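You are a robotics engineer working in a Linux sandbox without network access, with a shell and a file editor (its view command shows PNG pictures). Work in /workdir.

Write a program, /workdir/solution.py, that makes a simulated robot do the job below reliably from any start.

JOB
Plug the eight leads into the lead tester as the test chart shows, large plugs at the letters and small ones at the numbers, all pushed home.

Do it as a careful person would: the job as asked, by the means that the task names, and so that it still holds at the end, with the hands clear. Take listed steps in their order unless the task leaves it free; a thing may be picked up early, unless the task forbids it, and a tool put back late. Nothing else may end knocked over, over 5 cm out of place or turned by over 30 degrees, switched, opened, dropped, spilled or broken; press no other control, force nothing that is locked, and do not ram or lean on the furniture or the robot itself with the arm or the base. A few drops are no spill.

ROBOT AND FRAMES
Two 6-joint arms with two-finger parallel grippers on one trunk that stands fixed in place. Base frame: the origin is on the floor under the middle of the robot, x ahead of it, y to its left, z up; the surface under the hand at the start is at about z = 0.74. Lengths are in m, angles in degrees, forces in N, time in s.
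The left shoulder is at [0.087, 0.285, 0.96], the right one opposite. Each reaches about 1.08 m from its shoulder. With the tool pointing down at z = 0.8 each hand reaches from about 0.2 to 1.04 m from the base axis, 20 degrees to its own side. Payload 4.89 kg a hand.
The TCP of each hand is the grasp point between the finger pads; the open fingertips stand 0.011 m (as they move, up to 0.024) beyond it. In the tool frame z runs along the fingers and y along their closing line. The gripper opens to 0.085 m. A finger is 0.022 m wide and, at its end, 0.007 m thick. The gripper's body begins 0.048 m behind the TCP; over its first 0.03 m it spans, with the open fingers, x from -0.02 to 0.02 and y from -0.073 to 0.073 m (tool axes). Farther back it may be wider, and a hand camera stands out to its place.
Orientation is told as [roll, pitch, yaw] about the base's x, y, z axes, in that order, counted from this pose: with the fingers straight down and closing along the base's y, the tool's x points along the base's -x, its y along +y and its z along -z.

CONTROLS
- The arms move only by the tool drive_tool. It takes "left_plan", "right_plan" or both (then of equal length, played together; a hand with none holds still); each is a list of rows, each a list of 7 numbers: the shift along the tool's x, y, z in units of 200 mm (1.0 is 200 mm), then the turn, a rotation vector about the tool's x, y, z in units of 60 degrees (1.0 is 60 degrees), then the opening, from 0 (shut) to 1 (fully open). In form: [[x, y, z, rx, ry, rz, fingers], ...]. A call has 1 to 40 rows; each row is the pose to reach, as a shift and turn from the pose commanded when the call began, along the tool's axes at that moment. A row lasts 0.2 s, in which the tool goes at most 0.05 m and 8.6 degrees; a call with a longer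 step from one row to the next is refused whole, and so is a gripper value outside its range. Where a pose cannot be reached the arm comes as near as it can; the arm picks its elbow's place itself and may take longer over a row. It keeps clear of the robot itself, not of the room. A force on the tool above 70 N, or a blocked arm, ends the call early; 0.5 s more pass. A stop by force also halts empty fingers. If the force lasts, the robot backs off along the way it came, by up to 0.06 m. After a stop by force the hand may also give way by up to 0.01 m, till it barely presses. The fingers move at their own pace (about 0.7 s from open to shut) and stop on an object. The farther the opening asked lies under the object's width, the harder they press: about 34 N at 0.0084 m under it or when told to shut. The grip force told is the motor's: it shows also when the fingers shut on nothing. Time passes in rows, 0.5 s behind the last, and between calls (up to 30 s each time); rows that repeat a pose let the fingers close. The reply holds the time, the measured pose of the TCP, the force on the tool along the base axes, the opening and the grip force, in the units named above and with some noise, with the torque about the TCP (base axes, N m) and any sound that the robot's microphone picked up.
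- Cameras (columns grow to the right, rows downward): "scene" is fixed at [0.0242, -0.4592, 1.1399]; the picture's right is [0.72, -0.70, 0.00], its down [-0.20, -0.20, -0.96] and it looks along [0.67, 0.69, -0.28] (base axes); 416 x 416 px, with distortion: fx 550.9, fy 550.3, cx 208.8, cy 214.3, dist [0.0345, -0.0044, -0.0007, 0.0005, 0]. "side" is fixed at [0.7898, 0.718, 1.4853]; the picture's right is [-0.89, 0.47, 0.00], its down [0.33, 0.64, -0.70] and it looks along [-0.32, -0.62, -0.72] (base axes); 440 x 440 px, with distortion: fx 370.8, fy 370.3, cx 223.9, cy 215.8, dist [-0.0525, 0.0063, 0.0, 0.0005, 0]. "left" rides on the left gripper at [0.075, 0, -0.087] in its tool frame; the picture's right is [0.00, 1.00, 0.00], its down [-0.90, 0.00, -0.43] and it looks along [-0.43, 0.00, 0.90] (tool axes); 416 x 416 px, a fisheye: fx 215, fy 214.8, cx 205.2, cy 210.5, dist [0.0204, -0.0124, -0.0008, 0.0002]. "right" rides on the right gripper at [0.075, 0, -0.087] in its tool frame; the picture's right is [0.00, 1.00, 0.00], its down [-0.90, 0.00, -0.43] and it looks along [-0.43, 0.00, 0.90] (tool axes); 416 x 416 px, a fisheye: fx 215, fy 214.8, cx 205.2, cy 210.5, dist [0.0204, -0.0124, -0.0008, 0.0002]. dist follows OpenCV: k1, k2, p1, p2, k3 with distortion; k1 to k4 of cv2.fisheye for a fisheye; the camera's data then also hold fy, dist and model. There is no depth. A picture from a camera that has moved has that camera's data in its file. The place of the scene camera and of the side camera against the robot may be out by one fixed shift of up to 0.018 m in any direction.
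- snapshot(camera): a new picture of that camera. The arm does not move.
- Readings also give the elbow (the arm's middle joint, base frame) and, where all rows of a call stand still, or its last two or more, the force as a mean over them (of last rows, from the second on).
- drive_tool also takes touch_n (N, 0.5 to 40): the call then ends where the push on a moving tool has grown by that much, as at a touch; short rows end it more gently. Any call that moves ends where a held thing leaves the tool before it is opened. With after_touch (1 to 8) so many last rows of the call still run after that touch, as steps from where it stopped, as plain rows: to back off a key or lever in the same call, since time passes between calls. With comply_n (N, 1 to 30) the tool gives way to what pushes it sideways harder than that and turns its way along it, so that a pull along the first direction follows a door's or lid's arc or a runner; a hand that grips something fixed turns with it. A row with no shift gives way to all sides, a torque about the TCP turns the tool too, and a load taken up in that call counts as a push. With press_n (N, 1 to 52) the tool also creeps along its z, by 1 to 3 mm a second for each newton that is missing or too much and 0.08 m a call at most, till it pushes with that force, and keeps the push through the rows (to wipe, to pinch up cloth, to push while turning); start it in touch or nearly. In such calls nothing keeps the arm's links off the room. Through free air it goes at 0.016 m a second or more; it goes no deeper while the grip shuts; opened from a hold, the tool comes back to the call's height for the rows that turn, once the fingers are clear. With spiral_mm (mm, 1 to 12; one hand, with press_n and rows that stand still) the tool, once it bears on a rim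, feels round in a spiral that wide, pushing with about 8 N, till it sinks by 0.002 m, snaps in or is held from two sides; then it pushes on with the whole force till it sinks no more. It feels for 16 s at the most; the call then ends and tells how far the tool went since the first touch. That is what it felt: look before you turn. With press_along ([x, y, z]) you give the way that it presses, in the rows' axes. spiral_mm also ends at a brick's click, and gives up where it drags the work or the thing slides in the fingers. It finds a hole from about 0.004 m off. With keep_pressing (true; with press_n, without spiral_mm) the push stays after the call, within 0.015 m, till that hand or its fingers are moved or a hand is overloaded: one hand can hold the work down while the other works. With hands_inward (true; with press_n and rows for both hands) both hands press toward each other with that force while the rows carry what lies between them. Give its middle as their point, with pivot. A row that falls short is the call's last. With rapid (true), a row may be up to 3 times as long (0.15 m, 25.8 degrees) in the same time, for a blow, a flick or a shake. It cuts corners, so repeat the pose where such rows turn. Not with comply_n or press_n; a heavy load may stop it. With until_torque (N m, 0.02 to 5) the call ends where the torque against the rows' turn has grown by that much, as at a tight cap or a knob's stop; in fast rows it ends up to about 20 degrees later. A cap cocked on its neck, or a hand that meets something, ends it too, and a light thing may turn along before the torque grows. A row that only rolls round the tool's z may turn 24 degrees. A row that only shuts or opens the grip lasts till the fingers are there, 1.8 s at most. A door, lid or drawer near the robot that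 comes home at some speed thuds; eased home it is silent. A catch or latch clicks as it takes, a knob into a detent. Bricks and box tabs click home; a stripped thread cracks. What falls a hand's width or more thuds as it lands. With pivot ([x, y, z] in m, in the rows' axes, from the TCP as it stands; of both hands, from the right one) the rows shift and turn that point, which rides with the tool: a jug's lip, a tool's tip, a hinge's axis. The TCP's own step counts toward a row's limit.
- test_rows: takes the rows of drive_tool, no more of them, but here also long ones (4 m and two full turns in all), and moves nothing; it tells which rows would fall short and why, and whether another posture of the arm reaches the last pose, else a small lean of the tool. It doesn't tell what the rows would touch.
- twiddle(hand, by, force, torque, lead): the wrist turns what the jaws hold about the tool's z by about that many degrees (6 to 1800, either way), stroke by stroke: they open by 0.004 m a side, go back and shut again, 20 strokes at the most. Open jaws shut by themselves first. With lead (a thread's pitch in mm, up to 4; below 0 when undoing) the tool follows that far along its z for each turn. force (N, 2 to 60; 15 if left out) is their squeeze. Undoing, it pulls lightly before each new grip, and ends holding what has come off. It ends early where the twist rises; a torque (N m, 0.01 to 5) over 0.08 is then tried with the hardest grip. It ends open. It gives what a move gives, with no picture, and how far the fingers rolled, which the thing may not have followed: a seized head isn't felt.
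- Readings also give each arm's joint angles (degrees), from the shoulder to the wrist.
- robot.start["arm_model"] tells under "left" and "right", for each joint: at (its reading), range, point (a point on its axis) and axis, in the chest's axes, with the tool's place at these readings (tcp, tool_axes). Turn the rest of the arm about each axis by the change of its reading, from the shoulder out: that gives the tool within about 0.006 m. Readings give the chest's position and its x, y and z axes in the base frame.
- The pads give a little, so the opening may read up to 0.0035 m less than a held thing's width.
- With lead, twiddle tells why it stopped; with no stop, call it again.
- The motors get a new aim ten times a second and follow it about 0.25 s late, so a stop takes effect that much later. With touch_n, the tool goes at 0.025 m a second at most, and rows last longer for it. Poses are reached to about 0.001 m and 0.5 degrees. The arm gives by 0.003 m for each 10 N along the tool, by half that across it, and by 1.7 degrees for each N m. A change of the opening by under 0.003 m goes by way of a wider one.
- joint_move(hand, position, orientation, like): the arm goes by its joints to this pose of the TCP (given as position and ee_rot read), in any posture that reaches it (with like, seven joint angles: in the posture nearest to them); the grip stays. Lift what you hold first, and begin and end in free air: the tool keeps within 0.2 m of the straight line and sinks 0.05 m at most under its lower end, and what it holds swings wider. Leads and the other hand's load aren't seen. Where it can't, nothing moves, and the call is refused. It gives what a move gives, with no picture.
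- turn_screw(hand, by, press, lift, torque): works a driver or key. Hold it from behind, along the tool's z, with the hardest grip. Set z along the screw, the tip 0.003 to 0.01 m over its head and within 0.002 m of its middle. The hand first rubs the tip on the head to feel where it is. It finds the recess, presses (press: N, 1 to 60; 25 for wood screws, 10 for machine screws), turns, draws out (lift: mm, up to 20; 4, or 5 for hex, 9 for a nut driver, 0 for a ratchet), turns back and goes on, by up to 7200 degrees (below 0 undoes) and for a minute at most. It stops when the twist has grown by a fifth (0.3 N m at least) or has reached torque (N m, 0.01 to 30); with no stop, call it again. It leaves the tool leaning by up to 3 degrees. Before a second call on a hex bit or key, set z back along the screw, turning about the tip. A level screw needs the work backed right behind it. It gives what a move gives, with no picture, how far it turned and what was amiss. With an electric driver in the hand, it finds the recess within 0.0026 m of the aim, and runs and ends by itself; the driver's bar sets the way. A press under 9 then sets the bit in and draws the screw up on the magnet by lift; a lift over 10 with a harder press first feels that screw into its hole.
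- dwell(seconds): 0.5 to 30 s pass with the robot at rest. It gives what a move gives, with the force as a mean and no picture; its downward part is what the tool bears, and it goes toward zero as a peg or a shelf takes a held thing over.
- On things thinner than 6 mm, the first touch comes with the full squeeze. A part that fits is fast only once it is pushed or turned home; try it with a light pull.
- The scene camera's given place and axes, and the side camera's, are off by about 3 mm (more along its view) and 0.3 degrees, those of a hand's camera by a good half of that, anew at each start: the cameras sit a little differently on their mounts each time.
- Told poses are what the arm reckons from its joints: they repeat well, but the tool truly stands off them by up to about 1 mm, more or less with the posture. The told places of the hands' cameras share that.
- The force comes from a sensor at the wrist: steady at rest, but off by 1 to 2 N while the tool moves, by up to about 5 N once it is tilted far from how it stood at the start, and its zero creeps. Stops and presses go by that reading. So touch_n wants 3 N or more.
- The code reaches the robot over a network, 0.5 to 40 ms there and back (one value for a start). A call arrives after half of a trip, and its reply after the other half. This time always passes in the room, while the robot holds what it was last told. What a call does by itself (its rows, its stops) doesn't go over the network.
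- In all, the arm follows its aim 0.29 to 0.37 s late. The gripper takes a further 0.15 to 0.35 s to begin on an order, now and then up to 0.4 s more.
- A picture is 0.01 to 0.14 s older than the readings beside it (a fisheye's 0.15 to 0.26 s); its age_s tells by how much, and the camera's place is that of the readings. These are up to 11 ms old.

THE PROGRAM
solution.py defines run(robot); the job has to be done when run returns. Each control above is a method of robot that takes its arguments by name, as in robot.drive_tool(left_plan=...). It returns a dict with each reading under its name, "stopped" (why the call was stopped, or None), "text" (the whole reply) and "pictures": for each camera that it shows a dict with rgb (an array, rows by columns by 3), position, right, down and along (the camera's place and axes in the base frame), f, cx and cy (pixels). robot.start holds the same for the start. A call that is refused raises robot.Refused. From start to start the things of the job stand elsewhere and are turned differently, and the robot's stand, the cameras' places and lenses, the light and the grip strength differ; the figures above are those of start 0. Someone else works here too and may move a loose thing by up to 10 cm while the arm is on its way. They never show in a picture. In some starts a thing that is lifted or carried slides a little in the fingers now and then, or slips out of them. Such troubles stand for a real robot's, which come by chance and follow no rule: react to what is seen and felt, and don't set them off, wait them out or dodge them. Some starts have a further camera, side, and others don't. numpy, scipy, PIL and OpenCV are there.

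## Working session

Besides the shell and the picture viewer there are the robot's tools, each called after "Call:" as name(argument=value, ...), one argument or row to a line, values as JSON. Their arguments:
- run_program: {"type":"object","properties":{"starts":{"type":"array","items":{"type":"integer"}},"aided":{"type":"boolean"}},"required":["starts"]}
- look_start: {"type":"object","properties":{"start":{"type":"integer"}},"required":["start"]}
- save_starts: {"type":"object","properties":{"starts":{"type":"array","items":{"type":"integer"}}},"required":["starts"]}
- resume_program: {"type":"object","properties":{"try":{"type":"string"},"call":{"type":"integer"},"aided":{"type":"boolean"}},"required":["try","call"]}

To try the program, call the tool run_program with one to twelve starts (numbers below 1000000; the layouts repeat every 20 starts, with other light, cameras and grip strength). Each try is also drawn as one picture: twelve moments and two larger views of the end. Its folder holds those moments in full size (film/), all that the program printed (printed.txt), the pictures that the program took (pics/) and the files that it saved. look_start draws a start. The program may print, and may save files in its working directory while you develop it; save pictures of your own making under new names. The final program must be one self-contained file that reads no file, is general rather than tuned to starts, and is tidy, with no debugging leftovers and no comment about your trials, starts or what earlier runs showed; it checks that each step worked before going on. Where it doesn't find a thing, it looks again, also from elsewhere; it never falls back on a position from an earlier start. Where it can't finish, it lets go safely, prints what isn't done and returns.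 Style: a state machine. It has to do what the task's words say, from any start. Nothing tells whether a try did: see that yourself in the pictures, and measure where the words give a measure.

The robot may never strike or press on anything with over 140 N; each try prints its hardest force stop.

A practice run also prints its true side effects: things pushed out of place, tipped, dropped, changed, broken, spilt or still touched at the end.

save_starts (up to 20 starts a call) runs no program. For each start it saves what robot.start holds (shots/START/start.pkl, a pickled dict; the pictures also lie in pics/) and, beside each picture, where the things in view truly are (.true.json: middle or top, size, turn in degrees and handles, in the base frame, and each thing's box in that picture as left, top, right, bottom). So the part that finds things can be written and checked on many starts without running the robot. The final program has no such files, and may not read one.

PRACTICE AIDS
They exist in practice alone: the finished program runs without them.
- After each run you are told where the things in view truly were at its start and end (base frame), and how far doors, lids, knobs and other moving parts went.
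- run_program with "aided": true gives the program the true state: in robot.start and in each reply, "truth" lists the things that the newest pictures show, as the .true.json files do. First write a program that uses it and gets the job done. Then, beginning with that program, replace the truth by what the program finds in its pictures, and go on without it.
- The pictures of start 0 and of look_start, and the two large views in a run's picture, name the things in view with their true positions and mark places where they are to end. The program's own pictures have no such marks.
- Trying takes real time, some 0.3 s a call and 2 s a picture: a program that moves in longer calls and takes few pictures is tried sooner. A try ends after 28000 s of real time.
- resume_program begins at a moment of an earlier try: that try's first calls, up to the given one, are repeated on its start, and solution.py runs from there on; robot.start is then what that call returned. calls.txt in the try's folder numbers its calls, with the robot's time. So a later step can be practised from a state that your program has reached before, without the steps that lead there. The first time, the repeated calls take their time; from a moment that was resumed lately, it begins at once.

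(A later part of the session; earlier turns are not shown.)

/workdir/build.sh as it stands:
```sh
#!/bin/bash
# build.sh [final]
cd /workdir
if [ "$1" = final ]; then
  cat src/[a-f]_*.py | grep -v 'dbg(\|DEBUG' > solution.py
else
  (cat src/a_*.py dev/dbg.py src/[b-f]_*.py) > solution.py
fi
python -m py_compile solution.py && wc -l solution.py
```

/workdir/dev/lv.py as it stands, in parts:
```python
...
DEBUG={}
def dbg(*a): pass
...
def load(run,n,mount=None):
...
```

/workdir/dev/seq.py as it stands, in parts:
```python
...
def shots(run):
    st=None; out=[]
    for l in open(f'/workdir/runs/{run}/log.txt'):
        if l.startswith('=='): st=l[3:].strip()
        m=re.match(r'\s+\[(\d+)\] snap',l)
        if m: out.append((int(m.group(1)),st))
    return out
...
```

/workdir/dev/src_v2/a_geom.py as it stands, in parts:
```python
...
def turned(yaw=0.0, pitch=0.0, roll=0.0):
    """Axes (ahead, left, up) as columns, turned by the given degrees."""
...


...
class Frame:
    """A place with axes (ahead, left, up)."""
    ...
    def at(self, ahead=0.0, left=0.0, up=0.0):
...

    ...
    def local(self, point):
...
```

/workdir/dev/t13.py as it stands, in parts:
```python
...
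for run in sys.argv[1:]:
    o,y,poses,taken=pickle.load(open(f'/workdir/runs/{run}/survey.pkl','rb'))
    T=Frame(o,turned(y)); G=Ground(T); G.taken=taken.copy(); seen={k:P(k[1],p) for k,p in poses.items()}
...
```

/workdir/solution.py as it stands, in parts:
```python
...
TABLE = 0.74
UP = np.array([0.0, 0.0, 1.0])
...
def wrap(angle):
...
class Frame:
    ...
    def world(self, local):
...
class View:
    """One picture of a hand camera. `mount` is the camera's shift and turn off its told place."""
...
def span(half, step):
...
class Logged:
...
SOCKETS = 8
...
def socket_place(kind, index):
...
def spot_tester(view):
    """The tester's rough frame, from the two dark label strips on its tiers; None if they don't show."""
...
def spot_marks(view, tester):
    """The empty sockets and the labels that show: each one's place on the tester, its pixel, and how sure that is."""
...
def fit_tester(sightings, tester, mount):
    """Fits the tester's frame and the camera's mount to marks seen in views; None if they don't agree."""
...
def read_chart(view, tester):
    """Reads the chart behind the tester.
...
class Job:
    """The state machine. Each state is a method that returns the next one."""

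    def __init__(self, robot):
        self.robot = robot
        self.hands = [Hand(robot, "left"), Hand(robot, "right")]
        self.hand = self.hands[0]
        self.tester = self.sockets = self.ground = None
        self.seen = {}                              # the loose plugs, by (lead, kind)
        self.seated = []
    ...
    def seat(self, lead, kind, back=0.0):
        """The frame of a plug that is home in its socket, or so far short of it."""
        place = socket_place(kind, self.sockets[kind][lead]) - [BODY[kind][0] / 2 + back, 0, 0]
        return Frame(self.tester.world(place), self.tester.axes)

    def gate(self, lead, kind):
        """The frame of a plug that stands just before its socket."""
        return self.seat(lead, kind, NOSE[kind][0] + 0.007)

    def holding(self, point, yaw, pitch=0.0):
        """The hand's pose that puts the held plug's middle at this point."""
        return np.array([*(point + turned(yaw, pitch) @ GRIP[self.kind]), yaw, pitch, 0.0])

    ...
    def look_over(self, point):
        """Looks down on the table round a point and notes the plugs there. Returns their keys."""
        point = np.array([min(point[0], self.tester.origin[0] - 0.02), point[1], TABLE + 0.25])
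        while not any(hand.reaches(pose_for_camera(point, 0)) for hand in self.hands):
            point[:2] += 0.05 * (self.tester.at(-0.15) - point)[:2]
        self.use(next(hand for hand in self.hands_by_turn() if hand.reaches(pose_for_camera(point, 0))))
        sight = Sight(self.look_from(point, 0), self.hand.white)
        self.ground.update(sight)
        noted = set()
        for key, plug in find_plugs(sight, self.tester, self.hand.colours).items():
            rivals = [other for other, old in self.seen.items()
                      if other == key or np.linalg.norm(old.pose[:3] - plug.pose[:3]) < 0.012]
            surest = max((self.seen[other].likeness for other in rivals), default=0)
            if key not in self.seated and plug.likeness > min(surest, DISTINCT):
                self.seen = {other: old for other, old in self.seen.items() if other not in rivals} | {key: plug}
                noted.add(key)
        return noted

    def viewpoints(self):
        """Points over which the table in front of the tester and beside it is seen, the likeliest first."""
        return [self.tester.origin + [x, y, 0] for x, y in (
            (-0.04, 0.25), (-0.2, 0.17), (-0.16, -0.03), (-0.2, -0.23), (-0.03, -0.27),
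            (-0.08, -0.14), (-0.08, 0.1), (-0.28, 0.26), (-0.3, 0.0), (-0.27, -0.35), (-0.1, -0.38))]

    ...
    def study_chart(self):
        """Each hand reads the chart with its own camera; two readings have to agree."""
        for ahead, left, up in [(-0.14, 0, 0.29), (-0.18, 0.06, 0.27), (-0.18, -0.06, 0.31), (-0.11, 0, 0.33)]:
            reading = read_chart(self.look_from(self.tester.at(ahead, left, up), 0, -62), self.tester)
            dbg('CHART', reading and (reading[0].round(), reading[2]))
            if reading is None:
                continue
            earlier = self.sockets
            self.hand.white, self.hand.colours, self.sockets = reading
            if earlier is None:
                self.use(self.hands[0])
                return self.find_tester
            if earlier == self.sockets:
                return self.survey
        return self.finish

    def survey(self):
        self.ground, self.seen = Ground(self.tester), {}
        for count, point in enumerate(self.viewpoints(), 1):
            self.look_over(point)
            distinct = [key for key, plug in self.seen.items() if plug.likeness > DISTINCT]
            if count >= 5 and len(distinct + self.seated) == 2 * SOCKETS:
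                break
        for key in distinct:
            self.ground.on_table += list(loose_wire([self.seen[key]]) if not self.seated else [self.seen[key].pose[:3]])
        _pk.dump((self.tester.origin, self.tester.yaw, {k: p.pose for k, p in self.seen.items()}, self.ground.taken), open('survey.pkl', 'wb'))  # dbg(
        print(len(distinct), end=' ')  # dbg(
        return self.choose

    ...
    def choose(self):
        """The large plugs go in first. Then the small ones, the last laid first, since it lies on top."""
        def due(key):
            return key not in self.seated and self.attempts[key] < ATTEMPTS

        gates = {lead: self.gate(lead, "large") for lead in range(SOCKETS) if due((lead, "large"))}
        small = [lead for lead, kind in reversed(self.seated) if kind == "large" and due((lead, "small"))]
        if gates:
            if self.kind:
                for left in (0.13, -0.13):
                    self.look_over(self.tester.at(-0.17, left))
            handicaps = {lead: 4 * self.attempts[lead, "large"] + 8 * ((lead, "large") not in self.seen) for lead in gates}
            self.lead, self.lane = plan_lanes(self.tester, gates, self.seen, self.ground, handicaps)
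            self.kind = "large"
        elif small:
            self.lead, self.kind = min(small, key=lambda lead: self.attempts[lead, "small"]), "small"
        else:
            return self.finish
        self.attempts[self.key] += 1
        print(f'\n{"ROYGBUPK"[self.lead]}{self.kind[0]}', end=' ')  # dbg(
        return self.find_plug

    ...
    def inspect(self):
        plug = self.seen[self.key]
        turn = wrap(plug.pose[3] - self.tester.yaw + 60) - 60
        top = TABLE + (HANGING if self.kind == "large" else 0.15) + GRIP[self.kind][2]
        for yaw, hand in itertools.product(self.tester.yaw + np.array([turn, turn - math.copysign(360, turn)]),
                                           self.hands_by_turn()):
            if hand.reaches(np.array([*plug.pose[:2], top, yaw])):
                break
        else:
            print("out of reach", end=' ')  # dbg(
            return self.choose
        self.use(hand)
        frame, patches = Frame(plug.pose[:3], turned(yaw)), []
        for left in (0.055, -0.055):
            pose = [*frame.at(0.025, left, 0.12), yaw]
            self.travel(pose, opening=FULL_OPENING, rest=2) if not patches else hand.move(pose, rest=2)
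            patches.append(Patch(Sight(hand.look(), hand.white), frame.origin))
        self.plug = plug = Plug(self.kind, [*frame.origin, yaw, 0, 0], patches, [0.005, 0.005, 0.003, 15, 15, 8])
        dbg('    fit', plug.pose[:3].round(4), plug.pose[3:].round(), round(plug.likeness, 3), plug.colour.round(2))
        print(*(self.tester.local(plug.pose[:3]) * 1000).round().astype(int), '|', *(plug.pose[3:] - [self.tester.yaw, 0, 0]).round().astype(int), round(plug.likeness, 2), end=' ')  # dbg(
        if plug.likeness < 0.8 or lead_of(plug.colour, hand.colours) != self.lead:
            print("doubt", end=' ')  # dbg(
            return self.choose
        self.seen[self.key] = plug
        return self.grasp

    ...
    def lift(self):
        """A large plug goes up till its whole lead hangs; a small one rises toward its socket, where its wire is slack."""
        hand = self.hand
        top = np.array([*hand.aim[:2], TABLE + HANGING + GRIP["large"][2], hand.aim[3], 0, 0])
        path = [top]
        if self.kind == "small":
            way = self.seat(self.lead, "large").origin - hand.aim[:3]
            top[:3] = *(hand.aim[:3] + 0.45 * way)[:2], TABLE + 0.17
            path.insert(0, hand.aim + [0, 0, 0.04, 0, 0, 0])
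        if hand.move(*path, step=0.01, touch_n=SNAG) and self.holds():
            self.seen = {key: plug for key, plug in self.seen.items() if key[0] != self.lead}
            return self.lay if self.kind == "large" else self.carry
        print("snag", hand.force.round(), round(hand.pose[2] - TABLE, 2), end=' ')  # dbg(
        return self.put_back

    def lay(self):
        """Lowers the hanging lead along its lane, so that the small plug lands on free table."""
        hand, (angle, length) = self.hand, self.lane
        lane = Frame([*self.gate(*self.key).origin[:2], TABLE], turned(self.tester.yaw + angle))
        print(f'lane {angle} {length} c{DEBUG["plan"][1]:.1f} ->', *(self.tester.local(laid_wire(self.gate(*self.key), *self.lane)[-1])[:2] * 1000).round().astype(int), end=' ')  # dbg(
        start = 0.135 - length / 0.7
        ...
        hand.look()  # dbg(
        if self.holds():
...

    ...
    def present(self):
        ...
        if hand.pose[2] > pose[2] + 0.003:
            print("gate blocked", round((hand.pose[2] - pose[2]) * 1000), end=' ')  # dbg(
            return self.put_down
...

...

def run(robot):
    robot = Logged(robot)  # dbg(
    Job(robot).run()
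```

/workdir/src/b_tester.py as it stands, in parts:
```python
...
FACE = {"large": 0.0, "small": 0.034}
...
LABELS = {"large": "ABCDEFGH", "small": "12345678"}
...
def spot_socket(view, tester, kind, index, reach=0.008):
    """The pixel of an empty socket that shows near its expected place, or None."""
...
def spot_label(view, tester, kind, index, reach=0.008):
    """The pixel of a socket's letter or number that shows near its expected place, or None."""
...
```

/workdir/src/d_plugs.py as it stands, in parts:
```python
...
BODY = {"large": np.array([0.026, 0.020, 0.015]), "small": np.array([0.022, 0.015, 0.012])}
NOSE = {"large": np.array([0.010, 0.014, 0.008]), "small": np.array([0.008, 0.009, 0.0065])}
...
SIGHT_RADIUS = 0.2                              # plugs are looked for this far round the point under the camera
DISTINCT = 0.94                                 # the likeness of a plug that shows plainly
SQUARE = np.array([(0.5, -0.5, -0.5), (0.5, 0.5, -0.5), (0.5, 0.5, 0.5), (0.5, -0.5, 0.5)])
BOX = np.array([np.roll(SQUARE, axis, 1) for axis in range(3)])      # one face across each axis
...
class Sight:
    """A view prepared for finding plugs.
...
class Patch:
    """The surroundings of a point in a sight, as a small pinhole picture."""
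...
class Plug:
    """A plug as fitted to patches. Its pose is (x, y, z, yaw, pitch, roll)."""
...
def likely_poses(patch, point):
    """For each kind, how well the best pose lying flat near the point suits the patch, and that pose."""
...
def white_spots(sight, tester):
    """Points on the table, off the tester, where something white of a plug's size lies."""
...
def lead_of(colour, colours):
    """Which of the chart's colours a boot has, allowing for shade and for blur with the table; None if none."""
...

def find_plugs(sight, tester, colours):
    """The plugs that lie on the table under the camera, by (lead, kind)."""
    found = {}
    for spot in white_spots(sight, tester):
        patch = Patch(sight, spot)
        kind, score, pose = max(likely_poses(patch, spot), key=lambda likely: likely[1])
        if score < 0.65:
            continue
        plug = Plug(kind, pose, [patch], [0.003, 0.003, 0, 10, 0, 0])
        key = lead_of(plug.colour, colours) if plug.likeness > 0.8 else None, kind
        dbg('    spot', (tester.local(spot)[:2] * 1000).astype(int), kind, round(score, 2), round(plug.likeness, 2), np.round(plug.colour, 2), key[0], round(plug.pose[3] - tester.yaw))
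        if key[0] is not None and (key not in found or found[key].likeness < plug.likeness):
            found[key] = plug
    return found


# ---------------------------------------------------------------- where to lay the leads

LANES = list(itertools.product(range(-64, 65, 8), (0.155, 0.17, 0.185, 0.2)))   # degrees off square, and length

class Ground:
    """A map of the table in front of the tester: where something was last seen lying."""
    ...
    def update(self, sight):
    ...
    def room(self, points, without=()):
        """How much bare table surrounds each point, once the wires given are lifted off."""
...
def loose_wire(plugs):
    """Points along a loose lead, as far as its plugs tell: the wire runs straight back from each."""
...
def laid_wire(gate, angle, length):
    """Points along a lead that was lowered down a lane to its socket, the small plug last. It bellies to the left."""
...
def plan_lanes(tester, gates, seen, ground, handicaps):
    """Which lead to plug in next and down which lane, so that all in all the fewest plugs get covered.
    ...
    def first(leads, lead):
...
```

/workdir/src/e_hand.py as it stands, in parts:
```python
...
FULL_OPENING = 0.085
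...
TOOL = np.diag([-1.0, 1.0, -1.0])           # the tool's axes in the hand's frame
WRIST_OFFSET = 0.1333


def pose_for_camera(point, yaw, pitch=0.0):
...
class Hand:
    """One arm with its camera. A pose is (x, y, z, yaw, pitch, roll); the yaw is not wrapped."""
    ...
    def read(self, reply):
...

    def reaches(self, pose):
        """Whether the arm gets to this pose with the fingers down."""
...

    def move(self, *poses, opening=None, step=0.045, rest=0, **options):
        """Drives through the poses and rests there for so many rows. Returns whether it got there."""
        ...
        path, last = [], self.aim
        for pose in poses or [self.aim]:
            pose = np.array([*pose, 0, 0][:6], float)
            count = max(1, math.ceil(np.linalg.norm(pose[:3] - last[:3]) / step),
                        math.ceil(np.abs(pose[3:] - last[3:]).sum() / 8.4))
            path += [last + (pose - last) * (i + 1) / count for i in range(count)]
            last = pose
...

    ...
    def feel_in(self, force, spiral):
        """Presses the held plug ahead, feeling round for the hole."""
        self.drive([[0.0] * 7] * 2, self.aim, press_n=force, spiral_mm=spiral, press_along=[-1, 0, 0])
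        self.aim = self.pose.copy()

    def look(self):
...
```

```bash
cd /workdir/dev; cat > t15.py <<'E'
from seq import *
import os
rng=np.random.default_rng(0)
for run in sorted(os.listdir('/workdir/runs')):
    if not run.startswith(('015','016')): continue
    cnt=[];fp=[]
    for n,st in shots(run):
        if st.startswith('present'):
            v=load(run,n); o,y=v.r['hand']['tester']; T=Frame(o,turned(y))
            c=lambda T:sum(spot_label(v,T,k,i,0.004) is not None for k in FACE for i in range(8))
            cnt.append(c(T))
            for _ in range(6):
                a=rng.uniform(0,6.3); d=rng.uniform(0.008,0.1)
                fp.append(c(Frame(T.at(d*np.cos(a),d*np.sin(a)),T.axes)))
        if st.startswith('finish'):
            v=load(run,n); o,y=v.r['hand']['tester']; T=Frame(o,turned(y))
            emp=[LABELS[k][i] for k in FACE for i in range(8) if spot_socket(v,T,k,i,0.003) is not None]
    print(run,cnt,'false',np.bincount(fp),'empty',emp)
E
python t15.py
cat > t16.py <<'E'
# close-up fits on the distractors
from seq import *
for run,ns in (('016_start45',(210,212)),('016_start47',(211,213)),('016_start56',(211,213)),('016_start56',(310,322))):
    vs=[load(run,n) for n in ns]; h=vs[0].r['hand']; T=Frame(h['tester'][0],turned(h['tester'][1]))
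    ss=[Sight(v,h['white']) for v in vs]
    for spot in white_spots(ss[1],T):
        p=Patch(ss[1],spot); kind,score,pose=max(likely_poses(p,spot),key=lambda l:l[1])
        pl=Plug(kind,pose,[Patch(s,np.array(pose[:3])) for s in ss],[0.005,0.005,0.003,15,15,8])
        print(run,(T.local(spot)*1000).astype(int),kind,round(score,2),round(pl.likeness,2),pl.colour.round(2),lead_of(pl.colour,h['colours']))
    print(h['colours'][7])
E
python t16.py
```

```text
015_start43 [3, 2, 2, 3, 4, 3, 3, 3, 9, 9, 11, 6, 9, 8, 8, 5] false [96] empty []
015_start48 [4, 2, 1, 2, 3, 3, 3, 3, 9, 9, 10, 6, 8, 7, 7, 7] false [96] empty []
016_start41 [3, 4, 3, 4, 1, 3, 2, 3, 9, 9, 11, 8, 10, 7, 6, 7] false [96] empty []
016_start45 [3, 3, 4, 3, 3, 3, 3, 9, 11, 9, 8, 10, 7, 7] false [83  1] empty ['8']
016_start46 [3, 4, 4, 3, 3, 3, 2, 3, 8, 11, 8, 9, 6, 9, 8] false [90] empty ['2']
016_start47 [3, 4, 3, 4, 3, 3, 3, 2, 9, 9, 10, 8, 6, 8] false [84] empty ['3', '5']
016_start51 [3, 2, 3, 4, 2, 2, 2, 2, 9, 10, 9, 6, 7, 6] false [84] empty ['1', '2', '5']
016_start56 [3, 4, 3, 3, 3, 4, 3, 3, 9, 11, 6, 8, 10, 8] false [84] empty ['2', '3']
016_start45 [-207 -214    7] small 0.98 0.99 [0.24 0.45 0.25] 3
016_start45 [-228 -511    7] small 0.6 0.44 [12.12 14.45 18.12] None
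016_start45 [-184 -325    7] small 0.98 0.98 [0.89 0.54 0.69] 6
016_start45 [-132 -294    7] large 0.98 0.97 [0.91 0.52 0.7 ] 6
016_start45 [ -91 -424    7] large 0.86 0.88 [0.7  0.59 0.48] None
016_start45 [ -54 -484    7] large 0.82 0.88 [0.79 0.76 0.72] None
016_start45 [ -17 -385    7] large 0.87 0.92 [0.67 0.61 0.58] None
[0.25017366 0.25854447 0.27112734]
016_start47 [-369 -385    7] large 0.53 0.0 [0. 0. 0.] None
016_start47 [-362 -429    7] large 0.62 0.0 [0. 0. 0.] None
016_start47 [-358 -347    7] large 0.68 0.31 [1.09 1.09 1.09] None
016_start47 [-355 -329    7] large 0.69 0.5 [1.05 1.05 1.05] None
016_start47 [-349 -209    7] small 0.8 0.78 [1.94 1.92 1.89] None
016_start47 [-352 -467    7] small 0.62 0.0 [0. 0. 0.] None
016_start47 [-239 -296    7] small 0.97 0.96 [0.89 0.58 0.71] 6
016_start47 [-203 -154    7] small 0.99 0.99 [0.28 0.46 0.27] 3
016_start47 [-186 -269    7] large 0.97 0.95 [0.9  0.55 0.7 ] 6
016_start47 [-134 -188    7] small 0.97 0.99 [0.81 0.46 0.21] 1
016_start47 [ -89 -413    7] small 0.55 0.79 [0.84 0.79 0.71] None
[0.26747936 0.27411404 0.2925326 ]
016_start56 [-186 -152    7] small 0.71 0.87 [0. 0. 0.] None
016_start56 [ -70 -234    7] small 0.98 0.97 [0.84 0.52 0.66] 6
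016_start56 [ -36 -406    7] large 0.82 0.9 [0.71 0.58 0.46] None
016_start56 [ -13 -214    7] large 0.96 0.96 [0.84 0.5  0.65] 6
016_start56 [  19 -350    7] large 0.85 0.88 [0.69 0.57 0.44] None
[0.25137922 0.2615638  0.27730823]
016_start56 [-161 -513    7] small 0.57 0.0 [0. 0. 0.] None
016_start56 [ -46 -399    7] large 0.85 0.87 [0.58 0.51 0.4 ] None
016_start56 [   2 -446    7] large 0.87 0.89 [0.64 0.57 0.47] None
016_start56 [  15 -345    7] large 0.85 0.89 [0.63 0.51 0.39] None
[0.25137922 0.2615638  0.27730823]
```

```bash
cd /workdir; rm -rf dev/src_v3; cp -r src dev/src_v3; python - <<'E'
import re
p='/workdir/src/e_hand.py'; s=open(p).read()
old=s[s.index('    def reaches(self, pose):'):s.index('    def move(self')]
new='''    def reaches(self, point):
        """Whether the arm gets to this point with the fingers down."""
        return 0.26 < math.dist(point[:2], self.base) < 0.11 + math.sqrt(0.79 ** 2 - (point[2] - 0.718) ** 2)

    def within_turn(self, pose):
        """The pose with the nearest yaw that the wrist can turn to there."""
        pose = np.array([*pose, 0, 0][:6], float)
        dx, dy = pose[:2] - self.base
        middle = math.degrees(math.atan2(dy, dx) + self.sign * math.asin(min(WRIST_OFFSET / math.hypot(dx, dy), 1)))
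        pose[3] = np.clip(pose[3], middle - WRIST_TURN, middle + WRIST_TURN)
        return pose

'''
s=s.replace(old,new)
s=s.replace('WRIST_OFFSET = 0.1333\n','WRIST_OFFSET = 0.1333\nWRIST_TURN = 172\n')
s=s.replace('''        for pose in poses or [self.aim]:
            pose = np.array([*pose, 0, 0][:6], float)
''','''        for pose in map(self.within_turn, poses or [self.aim]):
''')
s=s.replace("path += [last + (pose - last) * (i + 1) / count for i in range(count)]","path += [self.within_turn(last + (pose - last) * (i + 1) / count) for i in range(count)]")
s=s.replace("np.abs(pose[3:] - last[3:]).sum() / 8.4","np.abs(pose[3:] - last[3:]).sum() / 8.2")
open(p,'w').write(s)

p='/workdir/src/d_plugs.py'; s=open(p).read()
old=s[s.index('def find_plugs('):s.index('# ---------------------------------------------------------------- where to lay')]
new='''def find_plugs(sight, tester, colours):
    """The plugs that lie on the table under the camera, by (lead, kind), and what else there looks like a plug."""
    found, unknown = {}, []
    for spot in white_spots(sight, tester):
        patch = Patch(sight, spot)
        kind, score, pose = max(likely_poses(patch, spot), key=lambda likely: likely[1])
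        if score < 0.62:
            continue
        plug = Plug(kind, pose, [patch], [0.003, 0.003, 0, 10, 0, 0])
        key = lead_of(plug.colour, colours) if plug.likeness > PLAUSIBLE else None, kind
        dbg('    spot', (tester.local(spot)[:2] * 1000).astype(int), kind, round(score, 2), round(plug.likeness, 2), np.round(plug.colour, 2), key[0], round(plug.pose[3] - tester.yaw))
        if key[0] is None:
            unknown.append(plug)
        elif key not in found or found[key].likeness < plug.likeness:
            found[key] = plug
    return found, unknown


'''
s=s.replace(old,new)
s=s.replace("DISTINCT = 0.94                                 # the likeness of a plug that shows plainly\n","PLAUSIBLE, DISTINCT = 0.8, 0.94                 # the likeness of a plug: the least, and where it shows plainly\n")
open(p,'w').write(s)
E
cat > src/f_job.py <<'E'


# ---------------------------------------------------------------- the job

CLEAR = TABLE + 0.16                # an empty hand passes over the tester and the leads at this height
COMBING = TABLE + 0.0265            # the TCP's height with the fingertips just off the table
HANGING = 0.34                      # a plug held this high over the table has its whole lead in the air
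GRIP = {"large": np.array([-0.007, 0, 0.0215]), "small": np.array([-0.007, 0, 0.023])}     # the TCP in a plug's frame
TOUCH, SNAG, PUSH = 4, 6, 15        # newtons: near the table, with a lead in hand, into a socket
ATTEMPTS = 9


def raised(pose, by):
    return pose + [0, 0, by, 0, 0, 0]


class Job:
    """The state machine. Each state is a method that returns the next one."""

    def __init__(self, robot):
        self.robot = robot
        self.hands = [Hand(robot, "left"), Hand(robot, "right")]
        self.hand = self.hands[0]
        self.tester = self.sockets = self.ground = None
        self.seen = {}                              # the loose plugs, by (lead, kind)
        self.unknown = []                           # what looks like a plug but shows no lead's colour
        self.seated = []
        self.attempts = collections.Counter()
        self.lead = self.kind = self.lane = self.plug = None
        self.resting = None                         # the hand's pose at which the held plug lies on the table
        DEBUG['state'] = lambda: dict(mount={h.side: h.mount for h in self.hands}, tester=self.tester and (self.tester.origin, self.tester.yaw), key=self.key, white=self.hand.white, colours=self.hand.colours, seated=list(self.seated), side=self.hand.side)

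    def run(self, state):
        while state:
            dbg('==', state.__name__, self.key)
            try:
                state = state()
            except self.robot.Refused as refusal:
                print("A call was refused:", refusal)
                state = self.recover if self.may_try("refusal") else None
        self.report()

    def report(self):
        if self.sockets is None:
            print("Not done: the tester or its chart couldn't be made out, so nothing is plugged in.")
            return
        empty = [LABELS[kind][self.sockets[kind][lead]] for kind in FACE for lead in range(SOCKETS)
                 if (lead, kind) not in self.seated]
        print("")  # dbg(
        print("Not done: no plug is home in", ", ".join(sorted(empty))) if empty else print("All plugs are home.")

    @property
    def key(self):
        return self.lead, self.kind

    def may_try(self, what):
        self.attempts[what] += 1
        return self.attempts[what] <= ATTEMPTS

    def seat(self, lead, kind, back=0.0):
        """The frame of a plug that is home in its socket, or so far short of it."""
        place = socket_place(kind, self.sockets[kind][lead]) - [BODY[kind][0] / 2 + back, 0, 0]
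        return Frame(self.tester.world(place), self.tester.axes)

    def gate(self, lead, kind):
        """The frame of a plug that stands just before its socket."""
        return self.seat(lead, kind, NOSE[kind][0] + 0.007)

    def holding(self, point, yaw, pitch=0.0, roll=0.0):
        """The hand's pose that puts the held plug's middle at this point."""
        return np.array([*(point + turned(yaw, pitch, roll) @ GRIP[self.kind]), yaw, pitch, roll])

    def holds(self):
        return self.hand.opening < self.hand.width - 0.002 and self.hand.width > BODY[self.kind][2] - 0.002

    def in_front(self, point):
        """Whether the point lies on the stretch of table where only leads are to be expected."""
        ahead, left, _ = self.tester.local(point)
        return -0.27 < ahead < -0.03 and abs(left) < 0.3

    # ---- moving and looking

    def use(self, hand):
        if hand is not self.hand:
            self.park(self.hand)
            self.hand = hand

    def park(self, hand):
        if hand.aim[2] < CLEAR - 0.02:
            hand.move([*hand.aim[:2], CLEAR, *hand.aim[3:]])
        hand.move([0.5, hand.sign * 0.62, 1.2, 0])

    def travel(self, pose, **options):
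        """Takes the empty hand to a pose, over whatever stands between."""
        hand = self.hand
        top = max(CLEAR, min(hand.aim[2], pose[2]))
        path = []
        if hand.aim[2] < top - 0.02:
            path.append([*hand.aim[:2], top, *hand.aim[3:]])
        if pose[2] < top - 0.02:
            path.append([*pose[:2], top, *pose[3:]])
        return hand.move(*path, pose, **options)

    def descend(self, pose):
        """Lowers the hand to a pose near the table. Returns whether nothing was in the way."""
        if self.hand.move(raised(pose, 0.035), step=0.025):
            self.hand.move(pose, step=0.005, touch_n=TOUCH)
        return math.dist(self.hand.pose[:3], pose[:3]) < 0.0027

    def look_from(self, point, yaw, pitch=0.0):
        self.travel(pose_for_camera(point, yaw, pitch), opening=FULL_OPENING, rest=2)
        return self.hand.look()

    def look_over(self, point):
        """Looks down on the table round a point and notes the plugs there. Returns their keys."""
        point = np.array([min(point[0], self.tester.origin[0] - 0.02), point[1], TABLE + 0.25])
        while not (able := [hand for hand in self.hands if hand.reaches(pose_for_camera(point, 0))]):
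            point[:2] += 0.05 * (self.tester.at(-0.15) - point)[:2]
        self.use(self.hand if self.hand in able else able[0])
        sight = Sight(self.look_from(point, 0), self.hand.white)
        self.ground.update(sight)
        found, unknown = find_plugs(sight, self.tester, self.hand.colours)
        self.unknown += [plug for plug in unknown if self.in_front(plug.pose[:3])]
        noted = set()
        for key, plug in found.items():
            rivals = [other for other, old in self.seen.items()
                      if other == key or math.dist(old.pose[:3], plug.pose[:3]) < 0.012]
            surest = max((self.seen[other].likeness for other in rivals), default=0)
            if key not in self.seated and plug.likeness > min(surest, DISTINCT):
                self.seen = {other: old for other, old in self.seen.items() if other not in rivals} | {key: plug}
                noted.add(key)
        return noted

    def viewpoints(self):
        """Points over which the table in front of the tester and beside it is seen, the likeliest first."""
        return [self.tester.origin + [x, y, 0] for x, y in (
            (-0.04, 0.25), (-0.2, 0.17), (-0.16, -0.03), (-0.2, -0.23), (-0.03, -0.27),
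            (-0.08, -0.14), (-0.08, 0.1), (-0.28, 0.26), (-0.3, 0.0), (-0.27, -0.35), (-0.1, -0.38))]

    def free_spot(self, near):
        """A bare place on the table near a point, where the plug can lie clear of the sockets with a slack wire."""
        spots = Frame([*near[:2], TABLE], self.tester.axes).at(span(0.08, 0.005)[:, None], span(0.08, 0.005)[None])
        spots = spots.reshape(-1, 3)
        ahead = self.tester.local(spots)[:, 0]
        from_socket = np.linalg.norm(spots - self.gate(self.lead, "large").origin, axis=1)
        unfit = np.maximum(ahead + (0.08 if self.kind == "large" else 0.14), 0) + np.maximum(from_socket - 0.2, 0)
        detour = np.linalg.norm(spots[:, :2] - near[:2], axis=1)
        return spots[np.argmax(np.minimum(self.ground.room(spots), 0.03) - unfit - 0.1 * detour)]

    # ---- states: getting to know the place

    def start(self):
        spotted = (spot_tester(View(self.robot.start["pictures"][hand.side], hand.mount)) for hand in self.hands)
        self.tester = next(filter(None, spotted), None)
        self.use(self.hands[1])
        return self.find_tester

    def find_tester(self):
        places = [(self.tester.at(-0.08, 0, 0.36), self.tester.yaw)] if self.tester else []
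        places += [(np.array([x, y, TABLE + 0.4]), 0) for x in (0.42, 0.52) for y in (0.1, -0.1, 0.3)]
        if self.may_try("tester"):
            for point, yaw in places:
                spotted = self.hand.reaches(pose_for_camera(point, yaw)) and spot_tester(self.look_from(point, yaw))
                if spotted:
                    self.tester = spotted
                    return self.measure_tester
        return self.finish

    def measure_tester(self):
        sightings = []
        for ahead, left, up, yaw, pitch in [(-0.12, 0.10, 0.18, -45, -15), (-0.12, -0.10, 0.18, 45, -15),
                                            (-0.16, 0, 0.17, 0, -30)]:
            view = self.look_from(self.tester.at(ahead, left, up), self.tester.yaw + yaw, pitch)
            sightings.append((view, spot_marks(view, self.tester)))
        fit = fit_tester(sightings, self.tester, self.hand.mount)
        if fit is None:
            return self.find_tester
        self.tester, self.hand.mount = fit
        return self.study_chart if self.hand.white is None else self.survey

    def study_chart(self):
        """Each hand reads the chart with its own camera; two readings have to agree."""
        for ahead, left, up in [(-0.14, 0, 0.29), (-0.18, 0.06, 0.27), (-0.18, -0.06, 0.31), (-0.11, 0, 0.33)]:
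            reading = read_chart(self.look_from(self.tester.at(ahead, left, up), 0, -62), self.tester)
            dbg('CHART', reading and (reading[0].round(), reading[2]))
            if reading is None:
                continue
            earlier = self.sockets
            self.hand.white, self.hand.colours, self.sockets = reading
            if earlier is None:
                self.use(self.hands[0])
                return self.find_tester
            if earlier == self.sockets:
                return self.survey
        self.hand.white = None
        return self.find_tester

    def survey(self):
        self.ground, self.seen = Ground(self.tester), {}
        for count, point in enumerate(self.viewpoints(), 1):
            self.look_over(point)
            distinct = [key for key, plug in self.seen.items() if plug.likeness > DISTINCT]
            if count >= 5 and len(distinct + self.seated) == 2 * SOCKETS:
                break
        for key in distinct:
            self.ground.on_table += list(loose_wire([self.seen[key]]) if not self.seated else [self.seen[key].pose[:3]])
        _pk.dump((self.tester.origin, self.tester.yaw, {k: p.pose for k, p in self.seen.items()}, self.ground.taken), open('survey.pkl', 'wb'))  # dbg(
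        print(len(distinct), end=' ')  # dbg(
        return self.choose

    # ---- states: one plug, from the table into its socket

    def choose(self):
        """The large plugs go in first. Then the small ones, the last laid first, since it lies on top.

        A plug that has failed three times gives way to the others.
        """
        def due(key):
            return key not in self.seated and self.attempts[key] < ATTEMPTS

        gates = {lead: self.gate(lead, "large") for lead in range(SOCKETS) if due((lead, "large"))}
        small = [lead for lead, kind in reversed(self.seated) if kind == "large" and due((lead, "small"))]
        if gates:
            if self.kind:
                for left in (0.13, -0.13):
                    self.look_over(self.tester.at(-0.17, left))
            handicaps = {lead: 8 * (self.attempts[lead, "large"] // 3 + ((lead, "large") not in self.seen))
                         for lead in gates}
            self.lead, self.lane = plan_lanes(self.tester, gates, self.seen, self.ground, handicaps)
            self.kind = "large"
        elif small:
            self.lead, self.kind = min(small, key=lambda lead: self.attempts[lead, "small"] // 3), "small"
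        else:
            return self.check
        self.attempts[self.key] += 1
        print(f'\n{"ROYGBUPK"[self.lead]}{self.kind[0]}', end=' ')  # dbg(
        return self.find_plug

    def find_plug(self):
        self.unknown = []
        last_seen = self.seen.pop(self.key, None)
        likeliest = last_seen.frame.at(-0.02) if last_seen else self.seat(self.lead, "large", 0.16).origin
        for place in [likeliest - [0.02, 0, 0]] + self.viewpoints():
            if self.key in self.look_over(place):
                self.plug = self.seen[self.key]
                return self.approach
        print("unfound", len(self.unknown), end=' ')  # dbg(
        self.attempts[self.key] += 1
        hidden = [plug for plug in self.unknown
                  if all(math.dist(plug.pose[:3], known.pose[:3]) > 0.012 for known in self.seen.values())]
        if not hidden:
            return self.choose
        self.plug = min(hidden, key=lambda plug: math.dist(plug.pose[:3], likeliest))
        return self.approach

    def approach(self):
        """Picks the hand and the way round for it to turn; the wire likes best to be turned back to the left."""
        point, gate = self.plug.pose[:3], self.gate(*self.key)
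        top = np.array([*point[:2], TABLE + (HANGING if self.kind == "large" else 0.15) + GRIP[self.kind][2]])
        turn = wrap(self.plug.pose[3] - self.tester.yaw + 60) - 60
        yaws = self.tester.yaw + np.array([turn, turn - math.copysign(360, turn)])

        def cost(hand, yaw):
            return (abs(hand.within_turn([*point, yaw])[3] - yaw) + 3 * (yaw != yaws[0]) + (hand is not self.hand)
                    + 2 * self.attempts[self.key, hand.side] + 30 * (not hand.reaches(gate.at(0, 0, 0.08)))
                    + 30 * (not hand.reaches(top)) + 300 * (not hand.reaches(point)))

        hand, yaw = min(itertools.product(self.hands, yaws), key=lambda way: cost(*way))
        if cost(hand, yaw) > 100:
            print("out of reach", end=' ')  # dbg(
            return self.choose
        self.use(hand)
        self.attempts[self.key, hand.side] += 1
        self.plug.pose[3] = yaw
        return self.inspect

    def inspect(self):
        """Measures the plug in two close views."""
        hand, yaw = self.hand, self.plug.pose[3]
        frame, patches = Frame(self.plug.pose[:3], turned(yaw)), []
        for left, go in ((0.055, self.travel), (-0.055, hand.move)):
            go([*frame.at(0.025, left, 0.12), yaw], opening=FULL_OPENING, rest=2)
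            patches.append(Patch(Sight(hand.look(), hand.white), frame.origin))
        self.plug = plug = Plug(self.kind, [*frame.origin, yaw, 0, 0], patches, [0.005, 0.005, 0.003, 15, 15, 8])
        dbg('    fit', plug.pose[:3].round(4), plug.pose[3:].round(), round(plug.likeness, 3), plug.colour.round(2))
        print(hand.side[0], *(self.tester.local(plug.pose[:3]) * 1000).round().astype(int), '|', *(plug.pose[3:] - [self.tester.yaw, 0, 0]).round().astype(int), round(plug.likeness, 2), end=' ')  # dbg(
        if plug.likeness > PLAUSIBLE and lead_of(plug.colour, hand.colours) == self.lead:
            self.seen[self.key] = plug
            return self.grasp
        print("doubt", end=' ')  # dbg(
        return self.comb if plug.likeness > 0.5 and self.in_front(plug.pose[:3]) else self.choose

    def grasp(self):
        """Takes the plug by its flanks. The width of the grip tells whether it holds just those."""
        hand, (length, width, height) = self.hand, BODY[self.kind]
        point, (yaw, pitch, _) = self.plug.pose[:3].copy(), self.plug.pose[3:]
        if point[2] < TABLE + height / 2 + 0.003 and abs(pitch) < 7:
            point[2], pitch = TABLE + height / 2, 0.0
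        point[2] = max(point[2], TABLE + height / 2 + length / 2 * math.sin(math.radians(abs(pitch))))
        follows = self.attempts[self.key] % 3 != 0 or pitch == 0
        self.resting = hand.within_turn(self.holding(point, yaw, pitch * follows))
        askew = length * abs(math.sin(math.radians(self.resting[3] - yaw)))
        if not (hand.move(raised(self.resting, 0.1), opening=width + 0.007 + askew, rest=3) and self.descend(self.resting)):
            print("blocked", round((hand.pose[2] - self.resting[2]) * 1000), end=' ')  # dbg(
            return self.comb
        hand.move(opening=width - 0.003)
        gentle = hand.width
        hand.move(opening=0 if gentle < width + 0.00055 else None)
        print('w', gentle, hand.width if abs(hand.width - gentle) > 0.0004 else '', end=' ')  # dbg(
        if not self.holds():
            return self.let_go
        if hand.width < width - 0.0018:
            return self.topple
        if gentle > width + 0.00055:
            return self.shift if self.attempts[self.key] % 2 else self.comb
        return self.lift if follows and hand.reaches(self.gate(*self.key).at(0, 0, 0.08)) else self.shift

    def lift(self):
        """A large plug goes up till its whole lead hangs; a small one rises toward its socket, where its wire is slack."""
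        hand = self.hand
        top = np.array([*hand.aim[:2], TABLE + HANGING + GRIP["large"][2], hand.aim[3], 0, 0])
        way = self.seat(self.lead, "large").origin - hand.aim[:3]
        if self.kind == "small":
            top[:3] = *(hand.aim[:3] + 0.45 * way)[:2], TABLE + 0.17
        elif not hand.reaches(top):
            top[:2] += 0.5 * way[:2]
        lifted = hand.move(raised(hand.aim, 0.04), top, step=0.01, touch_n=SNAG)
        self.seen = {key: plug for key, plug in self.seen.items() if key[0] != self.lead}
        if lifted and self.holds():
            return self.lay if self.kind == "large" else self.carry
        print("snag", hand.force.round(), round(hand.pose[2] - TABLE, 2), end=' ')  # dbg(
        return self.put_back

    def lay(self):
        """Lowers the hanging lead along its lane, so that the small plug lands on free table."""
        hand, gate, (angle, length) = self.hand, self.gate(*self.key), self.lane
        lane = Frame([*gate.origin[:2], TABLE], turned(self.tester.yaw + angle))
        print(f'lane {angle} {length} c{DEBUG["plan"][1]:.1f} ->', *(self.tester.local(laid_wire(gate, *self.lane)[-1])[:2] * 1000).round().astype(int), end=' ')  # dbg(
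        start = 0.135 - length / 0.7
        top, *way_down = (self.holding(lane.at(*place), lane.yaw) for place in (
            (start, 0.008, HANGING), (start, 0.008, 0.26), (start + 0.02, 0.008, 0.21), (0, 0, 0.125)))
        self.resting = self.holding(self.free_spot(gate.at(-0.09)) + UP * BODY["large"][2] / 2, self.tester.yaw)
        laid = (hand.move(top, step=0.03, rest=3) and self.holds()
                and hand.move(*way_down, self.holding(lane.at(0, 0, 0.1), self.tester.yaw), step=0.02))
        return self.present if laid and self.holds() else self.put_back

    def carry(self):
        gate, yaw = self.gate(*self.key), self.tester.yaw
        carried = self.hand.move(self.holding(gate.at(-0.06, 0, 0.08), yaw), self.holding(gate.at(0, 0, 0.045), yaw), step=0.02)
        return self.present if carried and self.holds() else self.put_back

    def present(self):
        """Lowers the plug before its socket, and sees by the labels that the tester still stands where it did."""
        hand = self.hand
        pose = self.holding(self.gate(*self.key).origin, self.tester.yaw)
        hand.move(pose, step=0.006, touch_n=SNAG, rest=2)
        view = hand.look()
        if all(spot_label(view, self.tester, kind, index, 0.004) is None for kind in FACE for index in range(SOCKETS)):
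            print("no label", end=' ')  # dbg(
            self.ground = None
        print("gate blocked", round((hand.pose[2] - pose[2]) * 1000), end=' ') if hand.pose[2] > pose[2] + 0.003 else 0  # dbg(
        return self.insert if self.ground and self.holds() and hand.pose[2] < pose[2] + 0.003 else self.put_back

    def insert(self):
        hand = self.hand
        home = self.holding(self.seat(*self.key).origin, self.tester.yaw)  # dbg(
        for spiral in (6, 12):
            hand.move(self.holding(self.seat(*self.key, NOSE[self.kind][0] + 0.003).origin, self.tester.yaw), step=0.005)
            hand.feel_in(PUSH, spiral)
            print('[', *((hand.pose - home)[:3] @ self.tester.axes * 1000).round(1), hand.heard, ']', end=' ')  # dbg(
            if "snap" in hand.heard:
                self.seated.append(self.key)
                return self.let_go
            if not self.holds():
                return self.let_go
        hand.move(self.holding(self.gate(*self.key).origin, self.tester.yaw), step=0.005)
        return self.put_back

    def let_go(self):
        hand = self.hand
        if self.key not in self.seated and not self.holds(): print('lost', hand.width, end=' ')  # dbg(
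        hand.move(opening=max(hand.width, BODY[self.kind][2]) + 0.008)
        away = hand.frame.at(0, 0, 0.04)
        hand.move([*away, *hand.aim[3:]], [*away[:2], max(away[2], CLEAR), hand.aim[3]], step=0.025)
        return self.choose if self.ground else self.find_tester

    # ---- states: setting things right

    def put_back(self):
        """Lays a plug that didn't get into its socket on the table again."""
        hand = self.hand
        if self.holds():
            level = min(hand.aim[2] + 0.1, TABLE + 0.14)
            hand.move([*hand.aim[:2], max(hand.aim[2], level), hand.aim[3]],
                      [*(hand.aim[:2] + self.resting[:2]) / 2, level, self.resting[3]], step=0.02)
            self.descend(self.resting)
        return self.let_go

    def shift(self, roll=0.0):
        """Moves a plug that lies awkwardly to a free spot."""
        hand = self.hand
        print('shift', roll or '', end=' ')  # dbg(
        lying = self.free_spot(self.plug.pose[:3]) + UP * (0.027 if roll else BODY[self.kind][2] / 2)
        self.resting = self.holding(lying, hand.aim[3], 0, roll)
        if hand.move(raised(hand.aim, 0.035), raised(self.resting, 0.035), step=0.01, touch_n=SNAG):
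            self.descend(self.resting)
        else:
            self.descend(self.holding([*hand.aim[:2], lying[2]], hand.aim[3]))
        return self.let_go

    def topple(self):
        """Tilts a plug that lies on its side, so that it falls flat when let go; the other way each time."""
        self.attempts[self.key, "topple"] += 1
        return self.shift(58 * (-1) ** self.attempts[self.key, "topple"])

    def comb(self):
        """Slides the fingers astride along the plug and sways them, to push off what lies against it or over it."""
        hand, yaw = self.hand, self.plug.pose[3]
        print('comb', end=' ')  # dbg(
        frame = Frame([*self.plug.pose[:2], COMBING], turned(yaw))

        def astride(ahead, left=0.0):
            return hand.within_turn([*frame.at(ahead, left), yaw])

        opening = BODY[self.kind][1] + 0.009
        hand.move(opening=max(opening, hand.width + 0.004) if hand.aim[2] < COMBING + 0.02 else opening)
        for start in (-0.025, 0.03, -0.042, 0.045)[::1 if self.attempts[self.key] % 4 else -1]:
            hand.move([*hand.aim[:2], max(hand.aim[2], COMBING + 0.035), *hand.aim[3:]])
            if self.tester.local(astride(start)[:3])[0] < -0.045 and self.descend(astride(start)):
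                print(start, end=' ')  # dbg(
                hand.move(astride(-math.copysign(0.025, start)), astride(0), astride(0, 0.018), astride(0, -0.018),
                          astride(0), step=0.005, touch_n=TOUCH)
                break
        hand.move([*hand.aim[:2], CLEAR, hand.aim[3]], step=0.025)
        return self.choose

    def recover(self):
        """After a refused call: frees the hand and begins again with the tester."""
        self.ground = None
        return self.put_back if self.kind and self.holds() else self.find_tester

    # ---- states: the end

    def check(self):
        """Looks at the sockets; a plug whose socket shows empty has come out and is due again."""
        empty = set()
        for ahead, left, up, yaw, pitch in [(-0.17, 0.06, 0.2, -15, -25), (-0.17, -0.06, 0.2, 15, -25)]:
            view = self.look_from(self.tester.at(ahead, left, up), self.tester.yaw + yaw, pitch)
            empty |= {(lead, kind) for lead, kind in self.seated
                      if spot_socket(view, self.tester, kind, self.sockets[kind][lead], 0.003) is not None}
        print('\nEMPTY', empty) if empty else 0  # dbg(
        self.seated = [key for key in self.seated if key not in empty]
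        return self.choose if empty else self.finish

    def finish(self):
        self.park(self.hand)


def run(robot):
    robot = Logged(robot)  # dbg(
    job = Job(robot)
    job.run(job.start)
E
cat > dev/resume.py <<'E'
# resume.py RUN CALL [extra code file] : solution.py that goes on from that call of that run
import sys,pickle,glob,re,subprocess,numpy as np
run,call=sys.argv[1],int(sys.argv[2])
subprocess.run(['/workdir/build.sh'])
src=open('/workdir/solution.py').read()
info={}; last=None; seated=[]; key=None
for l in open(f'/workdir/runs/{run}/log.txt'):
    m=re.match(r'\s+\[(\d+)\]',l)
    if m and int(m.group(1))>call: break
    if l.startswith('=='): key=eval(l[l.index('('):])
    if 'spiral_mm' in l and ' snap ' in l: seated.append(key)
    if m and 'snap ' in l and 't=' not in l:
        r=pickle.load(open(f'/workdir/runs/{run}/v_{int(m.group(1)):04d}.pkl','rb')); last=r['hand']; side=list(r['pictures'])[0]
        if last['white'] is not None: info[side]=(last['white'].tolist(),last['colours'].tolist())
        else: info.pop(side,None)
if 'right' not in info:
    exec(open('/workdir/dev/lv.py').read())
    v=load(run,11); w,c,_=read_chart(v,Frame(last['tester'][0],turned(last['tester'][1]))); info['right']=(w.tolist(),c.tolist())
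sv=pickle.load(open(f'/workdir/runs/{run}/survey.pkl','rb'))
extra=open(sys.argv[3]).read() if len(sys.argv)>3 else ''
src=src[:src.index('def run(robot)')]+extra+f'''
def run(robot):
    robot.start.setdefault("arm_model", dict(left=dict(point=[[0.06,0.42,0]]), right=dict(point=[[0.06,-0.42,0]])))
    robot.start["chest position"]=np.zeros(3)
    robot = Logged(robot)
    job = Job(robot)
    job.tester=Frame({last['tester'][0].tolist()},turned({last['tester'][1]}))
    job.sockets=dict(large=[2,5,0,7,1,4,6,3],small=[0,3,2,5,1,7,6,4])
    job.seated={seated}
    for h in job.hands:
        h.mount=np.array({ {k:v.tolist() for k,v in last['mount'].items()} }[h.side]); h.white,h.colours=map(np.array,{info}[h.side])
    job.hand=job.hands[{int(side=='right')}]
    job.ground=Ground(job.tester); job.kind='large'; job.lead=0
    job.ground.on_table+=[np.array(p) for p in {[p[:3].round(3).tolist() for p in sv[2].values()]}]
    job.ground.on_table+=[job.tester.at(-0.26,v) for v in (-0.25,0.25)]
    job.run(globals().get('first_state',lambda j:j.choose)(job))
'''
open('/workdir/solution.py','w').write(src); print(seated,side)
E
grep -n "snap\|^==" runs/016_start45/log.txt | sed -n '/find_plug (5/,+6p' | head -8; cat > /tmp/x1.py <<'E'
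def first_state(job):
    job.attempts.update({(l,'large'):9 for l in range(8) if l!=5}); job.attempts.update({(l,'small'):9 for l in range(8)})
    job.attempts[5,'large']=5
    old=job.let_go
    def let_go():
        job.hand.look(); r=old(); return r
    job.let_go=let_go
    return job.choose
E
python dev/resume.py 016_start45 107 /tmp/x1.py; sed -n 105,109p runs/016_start45/calls.txt | cut -c1-150
```

```text
267:== find_plug (5, 'large')
269:  [109] snap left
276:  [111] snap left
283:  [113] snap left
292:  [115] snap left
298:  [117] snap left
305:== inspect (5, 'large')
547:== find_plug (5, 'large')
1196 solution.py
[(2, 'large'), (3, 'large'), (7, 'large')] left
105 217.4 s snapshot
106 220.9 s drive_tool
107 221.0 s snapshot
108 223.9 s drive_tool
109 223.9 s snapshot
```

Call:
resume_program(
  try="016_start45",
  call=106,
)

```text
start 45: the program ran to its end; ended at 356 s after 73 calls; force stops 0; side effects: none; picture: runs/017_start45/film.png
truly, at the start (base frame, m): red test lead middle [0.524, 0.378, 0.743]; red lead large plug middle [0.627, 0.371, 0.747], turned -101.0 degrees; red lead small plug middle [0.573, 0.35, 0.746], turned -101.0 degrees; orange test lead middle [0.563, -0.083, 0.743]; orange lead large plug middle [0.663, -0.061, 0.747], turned -84.0 degrees; orange lead small plug middle [0.618, -0.096, 0.746], turned -84.0 degrees; yellow test lead middle [0.447, 0.171, 0.743]; yellow lead large plug middle [0.541, 0.213, 0.747], turned -72.0 degrees; yellow lead small plug middle [0.503, 0.169, 0.746], turned -72.0 degrees; green test lead middle [0.443, 0.077, 0.744]; green lead large plug middle [0.519, 0.009, 0.747], turned -135.0 degrees; green lead small plug middle [0.469, 0.032, 0.746], turned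 -132.0 degrees; blue test lead middle [0.471, 0.459, 0.743]; blue lead large plug middle [0.567, 0.425, 0.747], turned -116.0 degrees; blue lead small plug middle [0.51, 0.42, 0.746], turned -116.0 degrees; purple test lead middle [0.47, 0.096, 0.744]
truly, at the end (base frame, m): red test lead middle [0.524, 0.378, 0.743]; red lead large plug middle [0.627, 0.371, 0.747], turned -101.0 degrees; red lead small plug middle [0.573, 0.35, 0.746], turned -100.0 degrees; orange test lead middle [0.563, -0.083, 0.743]; orange lead large plug middle [0.663, -0.061, 0.747], turned -84.0 degrees; orange lead small plug middle [0.618, -0.096, 0.746], turned -84.0 degrees; yellow test lead middle [0.504, 0.345, 0.749]; yellow lead large plug middle [0.609, 0.296, 0.762], turned -82.0 degrees; yellow lead small plug middle [0.404, 0.325, 0.746], turned 129.0 degrees; green test lead middle [0.525, 0.015, 0.746]; green lead large plug middle [0.649, 0.033, 0.762], turned -81.0 degrees; green lead small plug middle [0.47, -0.076, 0.746], turned 174.0 degrees; blue test lead middle [0.471, 0.459, 0.743]; blue lead large plug middle [0.567, 0.425, 0.747], turned -116.0 degrees; blue lead small plug middle [0.51, 0.42, 0.746], turned -116.0 degrees; purple test lead middle [0.515, 0.156, 0.748]

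Ul l -123 -56 9 | 26 -5 23 0.95 w 0.0168 0.0147 shift -58 
Ul r -144 -32 10 | 27 -4 25 0.95 w 0.0171 0.0147 shift 58 
Ul r -161 14 7 | 37 1 -1 0.98 w 0.0199  lane 8 0.155 c0.0 -> -181 -60 [ 2.7 0.5 0.4 snap ] 
Not done: no plug is home in 1, 2, 3, 4, 5, 6, 7, 8, B, C, F, G
```

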